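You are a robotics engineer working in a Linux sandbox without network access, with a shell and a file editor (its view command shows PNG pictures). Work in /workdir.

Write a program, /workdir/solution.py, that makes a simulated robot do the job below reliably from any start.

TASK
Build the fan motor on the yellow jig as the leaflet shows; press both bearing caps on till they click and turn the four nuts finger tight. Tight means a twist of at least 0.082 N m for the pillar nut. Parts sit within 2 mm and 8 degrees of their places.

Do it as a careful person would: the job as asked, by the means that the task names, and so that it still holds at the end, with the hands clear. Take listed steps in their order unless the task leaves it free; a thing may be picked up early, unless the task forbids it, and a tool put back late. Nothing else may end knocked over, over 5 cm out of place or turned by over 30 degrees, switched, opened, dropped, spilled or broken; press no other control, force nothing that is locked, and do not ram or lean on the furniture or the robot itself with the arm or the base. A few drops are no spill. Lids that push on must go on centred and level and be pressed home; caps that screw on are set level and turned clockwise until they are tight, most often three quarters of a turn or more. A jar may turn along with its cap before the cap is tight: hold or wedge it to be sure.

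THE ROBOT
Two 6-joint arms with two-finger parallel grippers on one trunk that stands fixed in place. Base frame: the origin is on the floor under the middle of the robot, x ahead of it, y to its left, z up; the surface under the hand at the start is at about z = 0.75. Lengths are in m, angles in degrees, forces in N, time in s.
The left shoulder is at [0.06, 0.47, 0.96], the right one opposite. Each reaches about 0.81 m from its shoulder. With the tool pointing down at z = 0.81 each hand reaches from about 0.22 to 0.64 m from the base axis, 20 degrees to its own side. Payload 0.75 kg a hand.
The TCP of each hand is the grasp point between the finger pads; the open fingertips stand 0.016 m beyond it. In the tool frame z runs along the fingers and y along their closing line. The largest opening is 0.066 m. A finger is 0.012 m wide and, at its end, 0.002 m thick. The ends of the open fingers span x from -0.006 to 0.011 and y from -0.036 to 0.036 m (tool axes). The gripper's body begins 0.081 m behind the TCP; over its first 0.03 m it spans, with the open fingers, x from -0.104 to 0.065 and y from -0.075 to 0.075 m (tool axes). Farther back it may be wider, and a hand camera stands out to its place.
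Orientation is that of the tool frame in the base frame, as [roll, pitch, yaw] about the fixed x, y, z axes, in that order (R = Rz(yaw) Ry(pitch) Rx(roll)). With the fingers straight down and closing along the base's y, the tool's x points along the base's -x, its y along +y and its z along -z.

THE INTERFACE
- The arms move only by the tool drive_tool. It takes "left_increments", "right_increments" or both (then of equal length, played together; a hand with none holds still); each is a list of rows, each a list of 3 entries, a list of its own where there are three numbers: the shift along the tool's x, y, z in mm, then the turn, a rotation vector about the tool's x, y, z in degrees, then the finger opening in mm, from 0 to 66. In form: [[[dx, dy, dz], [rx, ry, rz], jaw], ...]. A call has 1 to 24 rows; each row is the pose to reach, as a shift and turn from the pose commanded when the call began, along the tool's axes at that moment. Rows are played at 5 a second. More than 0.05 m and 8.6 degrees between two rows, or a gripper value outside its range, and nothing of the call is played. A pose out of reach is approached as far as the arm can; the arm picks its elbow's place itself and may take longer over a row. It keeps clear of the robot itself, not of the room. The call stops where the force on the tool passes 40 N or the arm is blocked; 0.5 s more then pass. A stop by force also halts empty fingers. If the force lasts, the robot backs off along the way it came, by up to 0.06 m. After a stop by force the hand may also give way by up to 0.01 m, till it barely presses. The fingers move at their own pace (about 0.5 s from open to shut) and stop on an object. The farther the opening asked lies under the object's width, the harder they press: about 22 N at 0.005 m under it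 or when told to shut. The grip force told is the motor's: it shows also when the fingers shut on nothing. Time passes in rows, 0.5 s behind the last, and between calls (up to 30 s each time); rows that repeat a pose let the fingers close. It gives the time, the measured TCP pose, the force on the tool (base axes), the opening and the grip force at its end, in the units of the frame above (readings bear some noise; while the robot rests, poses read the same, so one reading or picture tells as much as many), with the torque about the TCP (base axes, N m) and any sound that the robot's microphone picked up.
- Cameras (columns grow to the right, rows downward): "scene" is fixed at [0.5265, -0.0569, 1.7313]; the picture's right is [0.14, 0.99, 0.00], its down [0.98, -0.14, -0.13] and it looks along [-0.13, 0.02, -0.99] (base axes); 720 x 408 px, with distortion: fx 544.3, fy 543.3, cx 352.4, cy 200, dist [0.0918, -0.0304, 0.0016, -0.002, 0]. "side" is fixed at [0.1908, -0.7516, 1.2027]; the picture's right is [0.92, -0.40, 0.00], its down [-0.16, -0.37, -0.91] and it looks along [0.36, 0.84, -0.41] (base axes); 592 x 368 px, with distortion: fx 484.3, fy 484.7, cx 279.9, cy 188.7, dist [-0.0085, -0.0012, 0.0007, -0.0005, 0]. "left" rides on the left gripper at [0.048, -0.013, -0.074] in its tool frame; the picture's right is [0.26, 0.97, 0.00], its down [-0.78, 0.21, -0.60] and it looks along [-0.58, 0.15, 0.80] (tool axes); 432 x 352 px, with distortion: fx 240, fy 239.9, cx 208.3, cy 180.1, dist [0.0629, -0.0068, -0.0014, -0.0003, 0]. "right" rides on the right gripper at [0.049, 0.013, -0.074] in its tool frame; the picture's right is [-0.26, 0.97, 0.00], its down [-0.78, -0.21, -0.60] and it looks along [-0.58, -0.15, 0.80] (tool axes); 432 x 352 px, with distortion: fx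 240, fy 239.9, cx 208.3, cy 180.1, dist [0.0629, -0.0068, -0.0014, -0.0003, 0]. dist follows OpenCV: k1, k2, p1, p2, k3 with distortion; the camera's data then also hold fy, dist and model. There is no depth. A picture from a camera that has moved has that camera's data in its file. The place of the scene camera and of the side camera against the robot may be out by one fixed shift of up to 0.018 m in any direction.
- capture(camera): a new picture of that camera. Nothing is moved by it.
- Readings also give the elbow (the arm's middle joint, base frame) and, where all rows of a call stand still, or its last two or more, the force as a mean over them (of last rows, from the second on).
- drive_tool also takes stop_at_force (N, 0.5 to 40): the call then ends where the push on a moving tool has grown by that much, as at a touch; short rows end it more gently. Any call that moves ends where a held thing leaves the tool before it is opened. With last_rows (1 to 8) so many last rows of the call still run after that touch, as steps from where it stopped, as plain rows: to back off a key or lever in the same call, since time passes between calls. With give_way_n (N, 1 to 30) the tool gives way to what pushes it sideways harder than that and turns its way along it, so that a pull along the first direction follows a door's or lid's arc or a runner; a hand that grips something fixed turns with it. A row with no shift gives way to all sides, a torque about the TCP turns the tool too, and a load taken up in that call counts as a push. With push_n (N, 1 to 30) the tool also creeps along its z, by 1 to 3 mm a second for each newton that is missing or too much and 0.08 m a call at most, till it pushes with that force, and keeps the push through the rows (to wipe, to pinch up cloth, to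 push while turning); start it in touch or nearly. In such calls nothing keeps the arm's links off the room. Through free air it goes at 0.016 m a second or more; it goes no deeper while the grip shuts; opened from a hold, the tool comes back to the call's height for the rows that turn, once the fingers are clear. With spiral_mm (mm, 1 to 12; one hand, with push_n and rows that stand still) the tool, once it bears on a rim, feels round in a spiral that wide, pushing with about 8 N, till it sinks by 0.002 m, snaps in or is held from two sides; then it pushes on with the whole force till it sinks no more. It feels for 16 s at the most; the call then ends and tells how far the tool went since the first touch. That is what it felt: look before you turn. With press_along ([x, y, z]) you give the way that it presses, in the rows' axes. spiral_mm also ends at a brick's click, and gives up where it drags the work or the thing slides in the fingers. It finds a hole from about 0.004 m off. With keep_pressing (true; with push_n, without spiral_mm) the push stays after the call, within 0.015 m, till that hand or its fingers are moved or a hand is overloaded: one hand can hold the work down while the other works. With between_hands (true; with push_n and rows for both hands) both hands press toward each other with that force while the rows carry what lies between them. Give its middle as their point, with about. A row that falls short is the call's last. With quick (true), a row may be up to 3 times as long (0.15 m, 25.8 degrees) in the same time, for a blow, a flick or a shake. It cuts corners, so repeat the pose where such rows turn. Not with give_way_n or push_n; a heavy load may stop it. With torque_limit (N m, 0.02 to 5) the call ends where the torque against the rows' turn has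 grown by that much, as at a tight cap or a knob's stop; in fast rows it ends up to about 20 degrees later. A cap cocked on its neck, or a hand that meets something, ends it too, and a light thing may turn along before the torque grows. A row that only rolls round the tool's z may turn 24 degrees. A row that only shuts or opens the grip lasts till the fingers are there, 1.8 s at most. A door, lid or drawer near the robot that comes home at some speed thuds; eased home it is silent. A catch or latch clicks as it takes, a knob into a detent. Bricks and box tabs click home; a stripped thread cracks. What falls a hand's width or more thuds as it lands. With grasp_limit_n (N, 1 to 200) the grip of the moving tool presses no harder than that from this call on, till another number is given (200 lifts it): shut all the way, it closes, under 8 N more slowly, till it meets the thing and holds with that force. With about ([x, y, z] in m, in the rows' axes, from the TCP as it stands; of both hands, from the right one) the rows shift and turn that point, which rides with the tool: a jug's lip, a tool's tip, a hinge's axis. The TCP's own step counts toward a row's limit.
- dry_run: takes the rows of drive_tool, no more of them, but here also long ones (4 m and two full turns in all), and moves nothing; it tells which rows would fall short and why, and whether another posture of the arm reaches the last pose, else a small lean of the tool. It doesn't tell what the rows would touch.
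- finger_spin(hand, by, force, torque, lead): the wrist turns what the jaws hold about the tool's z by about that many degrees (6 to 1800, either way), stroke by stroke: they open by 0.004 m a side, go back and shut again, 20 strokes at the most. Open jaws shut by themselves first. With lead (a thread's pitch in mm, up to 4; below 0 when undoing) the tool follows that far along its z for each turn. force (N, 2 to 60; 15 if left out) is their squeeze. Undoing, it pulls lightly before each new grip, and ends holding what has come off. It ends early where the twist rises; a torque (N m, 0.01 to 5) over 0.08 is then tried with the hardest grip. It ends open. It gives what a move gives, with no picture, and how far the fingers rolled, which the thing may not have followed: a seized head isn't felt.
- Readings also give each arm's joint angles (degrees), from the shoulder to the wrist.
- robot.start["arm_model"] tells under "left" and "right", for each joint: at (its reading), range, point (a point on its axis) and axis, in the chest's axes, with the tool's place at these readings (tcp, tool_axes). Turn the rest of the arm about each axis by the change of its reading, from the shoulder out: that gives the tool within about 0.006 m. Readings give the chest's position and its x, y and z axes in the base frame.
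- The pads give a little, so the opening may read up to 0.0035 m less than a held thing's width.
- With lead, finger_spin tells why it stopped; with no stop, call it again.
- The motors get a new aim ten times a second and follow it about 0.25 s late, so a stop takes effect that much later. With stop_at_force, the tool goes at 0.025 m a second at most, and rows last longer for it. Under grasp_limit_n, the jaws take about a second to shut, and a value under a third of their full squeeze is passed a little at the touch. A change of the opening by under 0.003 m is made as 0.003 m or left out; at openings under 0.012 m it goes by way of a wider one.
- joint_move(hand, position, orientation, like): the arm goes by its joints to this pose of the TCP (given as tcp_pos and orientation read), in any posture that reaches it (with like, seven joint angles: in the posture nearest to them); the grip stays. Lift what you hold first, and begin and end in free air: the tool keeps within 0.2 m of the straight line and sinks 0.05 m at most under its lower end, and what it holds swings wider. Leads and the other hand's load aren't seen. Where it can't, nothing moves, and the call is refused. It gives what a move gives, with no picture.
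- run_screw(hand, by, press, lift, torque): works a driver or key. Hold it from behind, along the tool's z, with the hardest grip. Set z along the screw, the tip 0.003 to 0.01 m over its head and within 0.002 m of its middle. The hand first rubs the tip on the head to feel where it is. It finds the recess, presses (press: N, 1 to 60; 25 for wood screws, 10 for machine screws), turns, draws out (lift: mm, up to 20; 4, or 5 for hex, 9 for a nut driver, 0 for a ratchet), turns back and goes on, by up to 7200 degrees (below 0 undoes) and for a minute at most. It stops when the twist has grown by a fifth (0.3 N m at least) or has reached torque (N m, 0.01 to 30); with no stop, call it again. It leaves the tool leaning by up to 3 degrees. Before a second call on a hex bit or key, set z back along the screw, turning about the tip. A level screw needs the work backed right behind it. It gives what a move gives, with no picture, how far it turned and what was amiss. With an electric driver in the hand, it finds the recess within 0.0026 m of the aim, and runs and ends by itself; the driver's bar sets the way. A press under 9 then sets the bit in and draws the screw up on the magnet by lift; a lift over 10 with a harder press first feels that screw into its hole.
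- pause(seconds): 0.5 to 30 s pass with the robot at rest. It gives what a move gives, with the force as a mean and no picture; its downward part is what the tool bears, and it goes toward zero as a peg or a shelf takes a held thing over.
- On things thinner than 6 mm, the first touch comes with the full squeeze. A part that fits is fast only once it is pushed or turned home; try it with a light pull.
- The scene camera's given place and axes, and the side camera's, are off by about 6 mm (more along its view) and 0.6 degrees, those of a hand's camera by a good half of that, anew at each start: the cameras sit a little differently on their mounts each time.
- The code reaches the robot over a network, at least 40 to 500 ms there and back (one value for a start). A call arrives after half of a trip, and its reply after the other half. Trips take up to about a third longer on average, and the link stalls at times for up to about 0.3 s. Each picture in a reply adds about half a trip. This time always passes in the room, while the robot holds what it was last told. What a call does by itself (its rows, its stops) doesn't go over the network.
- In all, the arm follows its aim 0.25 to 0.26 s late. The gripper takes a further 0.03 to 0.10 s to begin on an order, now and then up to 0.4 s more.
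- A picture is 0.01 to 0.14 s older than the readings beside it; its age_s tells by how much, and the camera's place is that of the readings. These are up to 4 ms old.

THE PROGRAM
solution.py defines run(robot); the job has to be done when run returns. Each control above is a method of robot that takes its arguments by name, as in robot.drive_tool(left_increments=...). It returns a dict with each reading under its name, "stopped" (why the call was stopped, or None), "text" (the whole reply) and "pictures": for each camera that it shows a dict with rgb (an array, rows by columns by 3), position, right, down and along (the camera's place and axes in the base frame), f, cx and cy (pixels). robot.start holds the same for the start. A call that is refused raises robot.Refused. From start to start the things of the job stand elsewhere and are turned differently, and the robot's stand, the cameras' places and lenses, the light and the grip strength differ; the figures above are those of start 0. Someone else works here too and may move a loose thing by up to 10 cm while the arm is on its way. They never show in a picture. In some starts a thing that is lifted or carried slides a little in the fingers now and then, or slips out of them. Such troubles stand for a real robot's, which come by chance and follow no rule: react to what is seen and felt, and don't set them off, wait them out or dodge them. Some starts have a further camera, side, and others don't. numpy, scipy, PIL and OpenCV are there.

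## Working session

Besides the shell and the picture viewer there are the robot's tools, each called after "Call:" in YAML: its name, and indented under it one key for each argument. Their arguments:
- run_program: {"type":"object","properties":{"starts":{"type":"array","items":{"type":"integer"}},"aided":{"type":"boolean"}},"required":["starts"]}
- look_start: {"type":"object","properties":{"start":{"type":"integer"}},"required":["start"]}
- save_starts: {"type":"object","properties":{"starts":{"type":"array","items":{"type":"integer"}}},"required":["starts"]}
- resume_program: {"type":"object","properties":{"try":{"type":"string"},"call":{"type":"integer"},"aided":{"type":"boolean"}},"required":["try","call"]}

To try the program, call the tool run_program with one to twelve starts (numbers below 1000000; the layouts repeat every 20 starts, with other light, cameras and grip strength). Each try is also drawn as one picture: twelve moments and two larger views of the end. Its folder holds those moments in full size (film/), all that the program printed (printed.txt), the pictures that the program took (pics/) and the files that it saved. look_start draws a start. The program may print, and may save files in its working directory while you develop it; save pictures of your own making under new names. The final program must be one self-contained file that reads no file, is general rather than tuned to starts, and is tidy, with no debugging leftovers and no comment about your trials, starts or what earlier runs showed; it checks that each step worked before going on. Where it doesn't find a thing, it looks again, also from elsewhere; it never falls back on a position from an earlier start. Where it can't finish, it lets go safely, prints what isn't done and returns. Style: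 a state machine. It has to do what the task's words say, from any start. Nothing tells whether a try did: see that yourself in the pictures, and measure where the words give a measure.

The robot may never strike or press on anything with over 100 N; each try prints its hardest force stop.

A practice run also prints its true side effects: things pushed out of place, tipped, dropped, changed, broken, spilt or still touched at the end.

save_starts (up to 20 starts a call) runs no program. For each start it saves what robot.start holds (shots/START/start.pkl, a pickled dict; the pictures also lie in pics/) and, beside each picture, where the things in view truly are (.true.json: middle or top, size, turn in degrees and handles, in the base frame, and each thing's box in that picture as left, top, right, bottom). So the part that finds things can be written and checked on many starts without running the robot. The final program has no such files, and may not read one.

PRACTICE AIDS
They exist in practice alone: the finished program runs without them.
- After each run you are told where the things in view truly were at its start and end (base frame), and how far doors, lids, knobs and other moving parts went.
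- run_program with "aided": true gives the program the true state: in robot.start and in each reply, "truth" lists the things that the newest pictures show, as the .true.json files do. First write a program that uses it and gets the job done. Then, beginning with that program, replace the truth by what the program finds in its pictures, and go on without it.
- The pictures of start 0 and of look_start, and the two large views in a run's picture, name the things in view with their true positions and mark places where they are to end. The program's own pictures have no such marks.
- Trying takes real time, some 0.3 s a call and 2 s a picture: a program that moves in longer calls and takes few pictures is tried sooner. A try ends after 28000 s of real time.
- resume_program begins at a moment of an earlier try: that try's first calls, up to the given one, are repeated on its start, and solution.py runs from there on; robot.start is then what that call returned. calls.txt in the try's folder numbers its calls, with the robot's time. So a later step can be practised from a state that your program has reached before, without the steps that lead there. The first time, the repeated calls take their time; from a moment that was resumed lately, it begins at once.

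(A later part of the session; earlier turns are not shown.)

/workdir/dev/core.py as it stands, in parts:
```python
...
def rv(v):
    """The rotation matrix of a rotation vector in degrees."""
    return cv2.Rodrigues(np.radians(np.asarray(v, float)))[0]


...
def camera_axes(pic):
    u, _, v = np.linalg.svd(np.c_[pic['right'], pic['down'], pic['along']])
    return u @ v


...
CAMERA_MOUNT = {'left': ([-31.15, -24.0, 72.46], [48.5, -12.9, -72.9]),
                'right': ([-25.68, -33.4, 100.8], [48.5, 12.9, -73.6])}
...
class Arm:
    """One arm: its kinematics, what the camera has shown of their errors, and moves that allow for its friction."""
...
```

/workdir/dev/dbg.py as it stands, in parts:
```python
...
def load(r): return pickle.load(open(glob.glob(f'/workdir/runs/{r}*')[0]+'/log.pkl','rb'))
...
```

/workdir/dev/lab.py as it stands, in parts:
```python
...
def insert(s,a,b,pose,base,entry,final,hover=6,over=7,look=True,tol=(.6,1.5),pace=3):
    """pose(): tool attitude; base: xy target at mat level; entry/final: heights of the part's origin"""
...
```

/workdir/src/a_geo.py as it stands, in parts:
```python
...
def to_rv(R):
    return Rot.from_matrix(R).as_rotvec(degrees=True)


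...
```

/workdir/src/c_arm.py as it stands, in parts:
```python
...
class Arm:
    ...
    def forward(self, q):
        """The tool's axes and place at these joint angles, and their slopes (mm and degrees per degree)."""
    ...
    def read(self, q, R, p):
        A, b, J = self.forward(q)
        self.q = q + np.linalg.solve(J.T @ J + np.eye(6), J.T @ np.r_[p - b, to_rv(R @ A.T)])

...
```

```bash
cd /workdir; cat > dev/p6.py <<'EOF'
import sys,pickle,re,json,glob; sys.path.insert(0,'/workdir/dev')
from wrap import *
d='/workdir/runs/'+sys.argv[1]
j=pickle.load(open(sorted(glob.glob(d+'/st/*.pkl'),key=lambda f:int(f.split('/')[-1][:-4]))[-1],'rb'))
tr=[l for l in open(d+'/trace.txt') if 'REFUSED' not in l]
for f in sorted(glob.glob(d+'/pics/*_[lr]*.json'))[2:int(sys.argv[2])]:
    n=int(f.split('/')[-1][:3]); name=f.split('_')[-1][:-5]; pic=json.load(open(f)); a=j.arms[name=='right']
    l=[l for l in tr if int(l.split()[0])<=n and l.split()[2]==name[0]][-1]
    B=re.findall(r'\[[^\]]*\]',l); q=np.delete(eval(B[1]),2); p=np.array(B[0][1:-1].split(),float)
    R=camera_axes(pic)@rv(CAMERA_MOUNT[name][0]).T; P=np.array(pic['position'])*1000-R@CAMERA_MOUNT[name][1]
    A,b,_=a.forward(q); print(n,name[0],l.split()[0],'pic-read',(P-p).round(1),'fk-read',(b-p).round(1),to_rv(R@A.T).round(1))
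EOF
cd dev; python3 p6.py 044_start42 32 | tail -20; sed -n '/^44 /,/^70 /p' ../runs/044_start42/trace.txt | cut -c1-140 | head -30
```

```text
44 l 36 pic-read [ -63.7 -242.8  -72.8] fk-read [ 0.4 -0.3  0.1] [ 2.5  1.8 30.8]
48 r 47 pic-read [-160.1   58.3  -93.1] fk-read [ 0.   0.4 -0.6] [-0.   0.3 -1.8]
56 r 56 pic-read [-154.9   60.   -89.9] fk-read [ 0.1  0.3 -0.4] [-1.6  1.  -2.3]
62 l 46 pic-read [ 0.4  1.7 -1.9] fk-read [ 0.2  0.  -0.5] [-0.   0.2  0.2]
63 r 63 pic-read [ 3.4 -1.9  6.7] fk-read [-0.2  0.2 -1. ] [-0.6  0.4 -0.4]
66 l 46 pic-read [ 0.2  1.8 -2.6] fk-read [ 0.2  0.  -0.5] [0.  0.2 0.2]
67 r 65 pic-read [ 1.9  0.5 -1.8] fk-read [-0.2  0.  -0.4] [ 0.2 -0.1  0.3]
75 l 46 pic-read [ 0.3  2.  -3.7] fk-read [ 0.2  0.  -0.5] [0.  0.3 0.3]
76 r 74 pic-read [ 2.1 -0.6 -1.4] fk-read [-0.1 -0.2 -0.6] [-0.  -0.2  0.2]
82 l 46 pic-read [ 0.5  2.3 -4.5] fk-read [ 0.2  0.  -0.5] [0.1 0.4 0.3]
83 r 82 pic-read [ 2.7 -0.8 -2.2] fk-read [ 0.2  0.3 -0.1] [0.  1.3 0.2]
92 l 46 pic-read [ 0.3  2.5 -5.9] fk-read [ 0.2  0.  -0.5] [0.1 0.5 0.4]
93 r 93 pic-read [ 2.2 -0.  -2.4] fk-read [ 0.2  0.3 -0.1] [-0.1  2.6  0.1]
97 l 46 pic-read [ 0.3  2.5 -6.2] fk-read [ 0.2  0.  -0.5] [0.1 0.6 0.4]
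98 r 98 pic-read [ 1.7  0.8 -9.8] fk-read [-0.2  0.6 -0.4] [-0.7  0.5 -0.1]
101 l 46 pic-read [ 0.3  2.6 -6.4] fk-read [ 0.2  0.  -0.5] [0.1 0.6 0.4]
102 r 101 pic-read [ 1.9 -0.5 -2.9] fk-read [0.5 0.1 0.3] [-0.5  1.2 -0.1]
109 l 46 pic-read [ 0.3  2.5 -7.6] fk-read [ 0.2  0.  -0.5] [0.2 0.6 0.4]
110 r 110 pic-read [  3.   -0.1 -10. ] fk-read [-0.   0.5 -0.2] [-0.7  1.9  0.3]
113 l 46 pic-read [ 0.3  2.6 -7.7] fk-read [ 0.2  0.  -0.5] [0.2 0.7 0.4]
```

```bash
cd /workdir; awk '$1>=45 && $1<=85' runs/044_start42/trace.txt | cut -c1-125; cat > dev/p6.py <<'EOF'
import sys,pickle,re,json,glob; sys.path.insert(0,'/workdir/dev')
from wrap import *
from p1 import Fake
A={n:Arm(Fake,n) for n in('left','right')}
def creep(d,show=False):
    tr=[l for l in open(d+'/trace.txt') if 'REFUSED' not in l]; calls=[l.split() for l in open(d+'/calls.txt')]
    caps=[c for c in calls if c[-1]=='capture']; F=[f for f in sorted(glob.glob(d+'/pics/*.json')) if '/000_' not in f]; out=[]
    for c,f in zip(caps,F):
        name=f.split('_')[-1][:-5]
        if name not in A: continue
        n=int(c[0]); pic=json.load(open(f)); a=A[name]
        l=[l for l in tr if int(l.split()[0])<=n and l.split()[2]==name[0]][-1]
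        B=re.findall(r'\[[^\]]*\]',l); q=np.delete(eval(B[1]),2); p=np.array(B[0][1:-1].split(),float)
        R=camera_axes(pic)@rv(CAMERA_MOUNT[name][0]).T; P=np.array(pic['position'])*1000-R@CAMERA_MOUNT[name][1]
        a.read(q,R,P); dt=float(c[1])-float(l.split()[4]); out.append((n,name[0],l.split()[1],round(dt,1),(P-p).round(1),(a.q-q).round(2)))
    return out
if __name__=='__main__':
    for o in creep('/workdir/runs/'+sys.argv[1])[int(sys.argv[2]):int(sys.argv[3])]: print(*o)
EOF
cd dev; python3 p6.py 044_start42 8 34
```

```text
45 drive l 24 94.9 [519.   29.4 862.3] [29.5, 56.8, 0.0, 52.6, 60.3, 65.0, -91.1] [-0.5, 0.8, 1.9] -0.1 0.066
46 drive l 1 95.8 [519.2  29.4 860.4] [29.5, 57.0, 0.0, 52.6, 60.4, 64.9, -91.2] [-0.1, 0.5, 2.0] -0.13 0.066
47 drive r 18 100.2 [518.4 -57.7 892.6] [46.6, 47.6, 0.0, 50.2, -15.7, 66.3, 49.2] [-5.3, -6.2, -1.3] 0.01 0.057
50 joint r 0 102.1 [518.3 -57.2 892.6] [46.3, 46.9, 0.0, 51.5, -14.7, 64.8, 48.6] [6.2, 6.8, -1.6] -0.01 0.057
51 joint r 0 103.1 [517.4 -56.5 884.8] [46.6, 47.1, 0.0, 52.8, -15.7, 63.2, 49.6] [0.5, 0.7, 1.2] -0.03 0.057
54 joint r 0 105.1 [517.8 -57.3 891.2] [46.3, 46.9, 0.0, 51.6, -14.7, 64.8, 48.6] [1.5, 1.9, -3.8] 0.03 0.057
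55 joint r 0 106.0 [517.2 -55.8 884.9] [46.7, 47.3, 0.0, 52.3, -15.7, 63.7, 49.6] [0.6, -0.1, 1.2] -0.02 0.057
56 joint r 0 107.0 [518.7 -57.8 891.9] [46.2, 46.7, 0.0, 52.0, -14.7, 64.3, 48.8] [1.7, 1.0, -2.8] 0.02 0.057
57 joint r 0 108.0 [518.4 -57.1 883.5] [46.5, 47.4, 0.0, 52.4, -15.7, 63.6, 49.2] [-0.6, -0.8, 1.1] 0.0 0.057
58 joint r 0 108.9 [518.3 -57.6 892.2] [46.3, 46.9, 0.0, 51.6, -14.8, 64.8, 48.4] [1.6, 1.0, -4.1] 0.03 0.057
59 joint r 0 109.8 [517.7 -56.6 884.9] [46.6, 47.2, 0.0, 52.6, -15.8, 63.6, 49.4] [-0.3, 0.0, 0.9] -0.03 0.057
62 joint r 0 111.9 [517.5 -56.9 891.4] [46.4, 46.9, 0.0, 51.7, -14.8, 64.7, 48.7] [2.4, 1.6, -3.6] 0.03 0.057
63 joint r 0 112.8 [517.5 -56.  885.1] [46.7, 47.3, 0.0, 52.4, -15.8, 63.7, 49.6] [0.9, -0.2, 1.3] -0.01 0.057
64 joint r 0 113.8 [518.3 -57.6 891.4] [46.3, 47.0, 0.0, 51.4, -14.8, 65.0, 48.6] [1.0, 1.8, -2.8] 0.06 0.057
65 joint r 0 114.7 [517.7 -57.1 884.4] [46.6, 47.1, 0.0, 52.8, -15.8, 63.5, 49.7] [1.0, 0.7, 1.4] -0.04 0.057
68 drive r 4 117.2 [519.2 -54.8 882.4] [47.0, 47.4, 0.0, 52.8, -17.1, 62.6, 50.4] [-1.2, -1.1, 7.6] 0.05 0.057
69 drive r 22 122.5 [519.3 -55.2 882. ] [46.7, 47.2, 0.0, 53.4, -16.4, 62.0, 49.9] [-5.7, -7.2, 6.0] 0.06 0.057
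70 drive r 6 124.3 [517.6 -54.9 891.1] [46.7, 47.2, 0.0, 51.3, -15.6, 64.8, 49.3] [1.2, 0.4, -3.2] -0.02 0.057
71 joint r 0 125.3 [518.5 -56.9 892.3] [46.3, 47.1, 0.0, 51.1, -14.7, 65.2, 48.7] [1.2, 0.0, -3.2] 0.02 0.057
72 joint r 0 126.2 [517.8 -56.  884.9] [46.6, 47.2, 0.0, 52.5, -15.6, 63.5, 49.4] [0.3, 0.6, 0.6] -0.02 0.057
73 joint r 0 127.2 [518.1 -58.1 891. ] [46.2, 47.0, 0.0, 51.5, -14.6, 65.0, 48.3] [2.1, 1.7, -3.5] 0.04 0.057
74 joint r 0 128.1 [517.5 -56.3 884.4] [46.6, 47.3, 0.0, 52.4, -15.6, 63.8, 49.4] [0.7, 1.6, 0.4] -0.04 0.057
77 joint r 0 130.1 [517.7 -56.7 892.1] [46.7, 46.4, 0.0, 52.8, -16.0, 63.6, 49.6] [5.2, 6.3, -2.1] 0.05 0.057
78 joint r 0 131.1 [517.1 -56.2 884.5] [47.0, 46.7, 0.0, 53.8, -17.2, 62.5, 50.7] [0.7, -0.6, 1.7] -0.06 0.057
81 joint r 0 133.0 [518.  -57.3 891.4] [46.6, 46.2, 0.0, 53.2, -16.1, 63.2, 49.8] [1.3, 1.4, -3.4] 0.03 0.057
82 joint r 0 134.0 [517.  -56.7 884.9] [47.0, 46.5, 0.0, 54.1, -17.2, 62.2, 50.9] [0.0, 0.8, 1.3] -0.02 0.057
85 drive r 3 136.3 [516.2 -54.8 881.2] [47.5, 46.8, 0.0, 54.4, -18.5, 61.6, 51.0] [-3.3, -1.5, 9.4] 0.08 0.057
28 l drive 0.2 [-0.5  0.7 -0.3] [-0.02 -0.08  0.15  0.05  0.05  0.08]
30 l drive 0.2 [-0.3  0.6 -0.6] [ 0.02 -0.1   0.15  0.08  0.06  0.1 ]
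35 l drive 0.2 [-1.1  0.5 -0.4] [ 0.07 -0.14  0.18  0.1   0.11  0.13]
38 r drive 0.2 [ 2.4 -0.5 -1.5] [-0.2   0.19 -0.06 -0.1  -0.13 -0.14]
44 r drive 0.2 [ 2.2 -0.3 -1.1] [-0.26  0.12 -0.05 -0.1  -0.09 -0.13]
48 l drive 4.5 [ 0.4  1.7 -1.9] [-0.16  0.04  0.17  0.02  0.08  0.02]
49 r drive 0.5 [ 2.5 -0.2 -0.8] [-0.2   0.16 -0.22 -0.04 -0.2  -0.12]
52 l drive 7.5 [ 0.2  1.8 -2.6] [-0.15  0.08  0.22  0.    0.08  0.01]
53 r joint 0.5 [ 2.2 -0.1 -2.2] [-0.14  0.24 -0.12 -0.05 -0.19 -0.11]
60 l drive 14.2 [ 0.3  2.  -3.7] [-0.17  0.17  0.22  0.01  0.04  0.01]
61 r joint 0.6 [ 1.9 -0.3 -1.9] [-0.13  0.22 -0.18 -0.03 -0.24 -0.1 ]
66 l drive 19.1 [ 0.5  2.3 -4.5] [-0.2   0.25  0.23  0.01  0.02  0.01]
67 r joint 0.5 [ 2.  -0.4 -1.7] [-0.17  0.24 -0.18 -0.07 -0.24 -0.13]
75 l drive 32.5 [ 0.3  2.5 -5.9] [-0.21  0.35  0.28  0.02  0.    0.03]
76 r joint 0.5 [ 1.8 -0.6 -1.8] [-0.15  0.22 -0.16 -0.05 -0.21 -0.12]
79 l drive 35.5 [ 0.3  2.5 -6.2] [-0.21  0.38  0.28  0.02 -0.01  0.03]
80 r joint 0.5 [ 2.  -0.5 -2.6] [-0.14  0.33 -0.16 -0.03 -0.25 -0.1 ]
83 l drive 38.4 [ 0.3  2.6 -6.4] [-0.21  0.39  0.29  0.02 -0.01  0.03]
84 r joint 0.5 [ 2.3 -0.4 -3.2] [-0.19  0.4  -0.15 -0.05 -0.26 -0.13]
90 l drive 49.6 [ 0.3  2.5 -7.6] [-0.2   0.5   0.28  0.03 -0.09  0.03]
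91 r joint 0.5 [ 2.  -0.5 -1.5] [-0.18  0.23 -0.11 -0.05 -0.15 -0.12]
94 l drive 52.5 [ 0.3  2.6 -7.7] [-0.21  0.51  0.28  0.03 -0.08  0.03]
95 r joint 0.5 [ 2.3 -0.1 -1.9] [-0.15  0.3  -0.19 -0.09 -0.23 -0.14]
102 l drive 59.3 [ 0.4  2.6 -8. ] [-0.21  0.54  0.28  0.04 -0.1   0.03]
103 r joint 0.5 [ 1.2 -1.5 -4.2] [-0.14  0.39  0.05 -0.03 -0.01 -0.13]
108 l drive 71.1 [ 0.4  2.9 -8.2] [-0.24  0.54  0.31  0.03 -0.07  0.03]
```

```bash
cd /workdir/dev; sed -i 's/round(dt,1),(P-p).round(1),(a.q-q).round(2)))/round(dt,1),(P-p).round(1),(a.q-q).round(2),R.T@(P-p),to_rv(R.T@a.forward(q)[0])))/' p6.py; cat > p7.py <<'EOF'
from p6 import *
for d in sorted(glob.glob('/workdir/runs/044*'))+['/workdir/runs/041_start9']:
    O=creep(d); s=d[-8:]
    for n in 'lr':
        X=np.array([np.r_[o[6],o[7]] for o in O if o[1]==n and o[3]<.7]); s+=' %s %s +- %s'%(n,X.mean(0).round(1),X.std(0)[:3].round(1))
    print(s)
EOF
python3 p7.py
```

```text
_start41 l [ 0.9 -0.2 -0.4  0.   0.1 -0. ] +- [0.2 0.6 0.1] r [ 0.   0.6  0.3  0.   0.1 -0.1] +- [0.4 0.3 0.3]
_start42 l [ 0.6  0.8  0.2 -0.  -0.   0.2] +- [0.2 0.2 0.2] r [-1.1 -0.6  2.7 -0.  -0.1  0.1] +- [0.5 0.3 0.8]
_start43 l [ 0.2  0.  -0.1 -0.   0.1  0.1] +- [0.2 0.3 0.2] r [ 0.7 -0.3  0.  -0.   0.   0. ] +- [0.2 0.2 0.4]
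_start44 l [ 1.4 -0.1 -0.3  0.1 -0.1  0.1] +- [0.4 0.4 0.4] r [ 0.5  1.   0.5  0.1 -0.   0.1] +- [0.7 0.3 0.9]
_start45 l [ 0.1 -0.4 -0.2 -0.1  0.2  0. ] +- [0.1 0.3 0.1] r [ 0.6 -0.1 -0.2 -0.1  0.1 -0.1] +- [0.2 0.3 0.1]
_start46 l [ 1.2 -0.3 -0.1  0.1  0.   0. ] +- [0.3 0.4 0.3] r [ 0.7  0.7  0.8 -0.1 -0.  -0. ] +- [0.8 0.3 1. ]
_start47 l [ 1.1 -0.3  0.1  0.2 -0.   0.1] +- [0.4 0.3 0.3] r [ 0.5  0.8 -0.   0.1  0.   0. ] +- [0.1 0.  0. ]
4_start8 l [ 0.9 -0.5 -0.3 -0.   0.1  0.1] +- [0.3 0.3 0.2] r [ 0.3  0.8  0.2 -0.   0.   0.1] +- [0.4 0.3 0.5]
1_start9 l [0.4 0.2 0.3 0.1 0.1 0.1] +- [0.2 0.3 0.2] r [ 1.1 -0.3  0.1  0.   0.1  0. ] +- [0.5 0.4 0.6]
```

```bash
cd /workdir/dev; cat > p7.py <<'EOF'
from p6 import *
for d,n in(('044_start42','r'),('044_start46','r'),('041_start9','r')):
    print(d)
    for o in [o for o in creep('/workdir/runs/'+d) if o[1]==n][:11]: print(' ',*o[:6],o[6].round(1))
EOF
python3 p7.py; head -3 ../runs/044_start42/trace.txt | cut -c1-130; cat ../runs/044_start42/pics/000_right.json | cut -c1-150
```

```text
044_start42
  7 r drive 0.5 [ 2.4  0.1 -1.5] [-0.22  0.36 -0.2  -0.12 -0.23 -0.11] [-1.5 -0.5  2.3]
  11 r drive 0.5 [ 1.8  0.4 -1.8] [-0.02  0.34 -0.16 -0.03 -0.16 -0.06] [-1.  -1.1  2.1]
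  20 r drive 0.5 [ 2.6 -0.5 -1.5] [-0.26  0.3  -0.14 -0.18 -0.22 -0.11] [-1.5 -1.2  2.4]
  38 r drive 0.2 [ 2.4 -0.5 -1.5] [-0.2   0.19 -0.06 -0.1  -0.13 -0.14] [-1.6 -0.6  2.3]
  44 r drive 0.2 [ 2.2 -0.3 -1.1] [-0.26  0.12 -0.05 -0.1  -0.09 -0.13] [-1.6 -0.4  1.8]
  49 r drive 0.5 [ 2.5 -0.2 -0.8] [-0.2   0.16 -0.22 -0.04 -0.2  -0.12] [-2.1 -0.3  1.7]
  53 r joint 0.5 [ 2.2 -0.1 -2.2] [-0.14  0.24 -0.12 -0.05 -0.19 -0.11] [-1.2 -0.3  2.9]
  61 r joint 0.6 [ 1.9 -0.3 -1.9] [-0.13  0.22 -0.18 -0.03 -0.24 -0.1 ] [-1.1 -0.4  2.5]
  67 r joint 0.5 [ 2.  -0.4 -1.7] [-0.17  0.24 -0.18 -0.07 -0.24 -0.13] [-1.2 -0.6  2.3]
  76 r joint 0.5 [ 1.8 -0.6 -1.8] [-0.15  0.22 -0.16 -0.05 -0.21 -0.12] [-1.  -0.7  2.3]
  80 r joint 0.5 [ 2.  -0.5 -2.6] [-0.14  0.33 -0.16 -0.03 -0.25 -0.1 ] [-0.8 -0.7  3.2]
044_start46
  7 r drive 0.7 [-0.4  0.1 -0.9] [ 0.01  0.07  0.08  0.05 -0.02  0.09] [0.7 0.3 0.6]
  11 r drive 0.6 [ 0.   0.8 -0.1] [ 0.02 -0.04  0.    0.04 -0.03  0.04] [-0.5  0.5  0.3]
  30 r drive 0.3 [-0.1  0.8  0. ] [ 0.03  0.04 -0.05  0.01 -0.03  0.04] [ 0.1  0.8 -0.1]
  36 r drive 0.3 [-0.5  0.6  0. ] [ 0.08 -0.08  0.03  0.01  0.06  0.03] [ 0.5  0.6 -0.2]
  41 r drive 0.7 [-0.3  0.9 -0.2] [ 0.04  0.02 -0.02  0.03 -0.02  0.05] [0.4 0.9 0.1]
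  49 r joint 0.6 [-1.   0.4 -2.3] [ 0.04  0.15  0.13  0.03 -0.01  0.06] [1.8 0.4 1.8]
  59 r joint 0.6 [-0.4  1.4 -1.3] [ 0.08  0.15  0.   -0.   -0.06  0.02] [0.8 1.4 1.1]
  63 r joint 0.6 [-0.6  0.3 -3. ] [ 0.02  0.22  0.07  0.02 -0.01  0.08] [1.7 0.3 2.6]
  70 r drive 0.6 [-0.3  0.6 -0.3] [ 0.06  0.01 -0.    0.01 -0.03  0.05] [0.4 0.6 0.1]
  84 r drive 7.4 [-0.4  0.5 -1.9] [ 0.05  0.14  0.04  0.05 -0.03  0.03] [1.  0.4 1.7]
  88 r drive 10.6 [-0.6  0.5 -2.5] [ 0.05  0.18  0.06  0.05 -0.04  0.03] [1.4 0.6 2.1]
041_start9
  7 r drive 0.3 [-0.9 -0.6 -0.4] [ 0.01 -0.16  0.21 -0.01  0.02 -0.01] [ 1.1 -0.4 -0.1]
  11 r drive 0.3 [-0.6 -0.7 -0.2] [-0.06 -0.12  0.21 -0.01  0.05 -0.03] [0.9 0.1 0. ]
  30 r drive 0.1 [-0.6 -0.8  0. ] [ 0.01 -0.14  0.17  0.    0.06  0.04] [ 0.6 -0.8 -0.2]
  36 r drive 0.1 [-0.4 -0.2  1.1] [ 0.04 -0.22  0.18  0.    0.09  0.03] [ 0.1 -0.2 -1.1]
  41 r drive 0.3 [-0.8 -0.5 -0. ] [ 0.04 -0.13  0.16 -0.01  0.12  0.01] [ 0.8 -0.5 -0.2]
  51 r joint 0.3 [-0.5 -0.5 -0.6] [ 0.05 -0.09  0.19  0.02  0.11  0.02] [ 0.7 -0.4  0.5]
  58 r drive 0.4 [-0.7 -0.6 -0. ] [ 0.02 -0.11  0.19 -0.    0.1   0.03] [ 0.7 -0.6 -0.2]
  73 r drive 6.9 [-0.8 -1.3 -1.4] [-0.13 -0.05  0.29 -0.03  0.13 -0.  ] [1.9 0.9 0. ]
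  77 r drive 9.5 [-0.9 -1.4 -1.9] [-0.13 -0.02  0.31 -0.04  0.12 -0.  ] [2.3 1.  0.2]
  83 r drive 17.0 [-1.1 -1.6 -3.2] [-0.14  0.09  0.35 -0.04  0.09 -0.01] [3.5 1.1 1. ]
  99 r drive 6.9 [-0.4  0.2  0.1] [ 0.04 -0.02  0.12 -0.03  0.08 -0.01] [ 0.1  0.3 -0.3]
1 joint l 0 1.1 [ 341.8   88.8 1034. ] [53.6, 24.5, 0.0, 60.7, 0.0, 95.8, 53.3] [0.8, -2.6, 0.8] 0.0 0.066
2 joint r 0 2.0 [ 304.4 -180.  1103.6] [49.9, 5.1, 0.0, 75.3, 0.0, 100.4, 49.6] [-0.9, -0.1, -0.9] -0.04 0.066
4 drive l 16 6.3 [371.5 110.9 943.8] [55.7, 14.0, 0.0, 97.8, -20.9, 50.7, 51.6] [-0.4, -0.7, 2.3] 0.09 0.066
{"position": [0.2581, -0.1671, 1.1755], "right": [0.2503, 0.9681, -0.0139], "down": [0.7826, -0.1939, 0.5916], "along": [0.5701, -0.159, -0.8061], "f"
```

```bash
cd /workdir; wc -l src/*.py dev/*.py; ls runs | tail -20
```

```text
    56 src/a_geo.py
   399 src/b_vis.py
   306 src/c_arm.py
    58 src/d_parts.py
   121 src/e_plan.py
   200 src/f_map.py
   578 src/g_job.py
    55 dev/arm.py
    18 dev/c1.py
    14 dev/c2.py
    39 dev/cal.py
  1730 dev/core.py
    36 dev/dbg.py
    16 dev/f1.py
    41 dev/f2.py
     7 dev/f3.py
    14 dev/f4.py
    34 dev/f5.py
    62 dev/g1.py
    18 dev/g2.py
    17 dev/g3.py
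    22 dev/g4.py
    30 dev/g5.py
    13 dev/h1.py
    14 dev/h2.py
    28 dev/hand.py
    13 dev/k1.py
    15 dev/k2.py
    22 dev/k3.py
     6 dev/k4.py
    11 dev/k5.py
     8 dev/k6.py
     7 dev/k7.py
    15 dev/k8.py
    35 dev/kin.py
   231 dev/lab.py
   231 dev/lab_old.py
    22 dev/m1.py
     5 dev/m2.py
    15 dev/m3.py
    28 dev/m4.py
    33 dev/p1.py
    15 dev/p2.py
    11 dev/p3.py
    10 dev/p4.py
     9 dev/p5.py
    18 dev/p6.py
     4 dev/p7.py
     9 dev/s0.py
    16 dev/s1.py
     8 dev/s2.py
    31 dev/s3.py
    11 dev/s4.py
    27 dev/s5.py
    17 dev/s6.py
    29 dev/tri.py
   416 dev/vis.py
    92 dev/wrap.py
  5346 total
039_start33
039_start34
039_start38
040_start24
040_start27
040_start31
040_start33
040_start38
040_start39
041_start9
042_start9
043_start9
044_start41
044_start42
044_start43
044_start44
044_start45
044_start46
044_start47
044_start8
```

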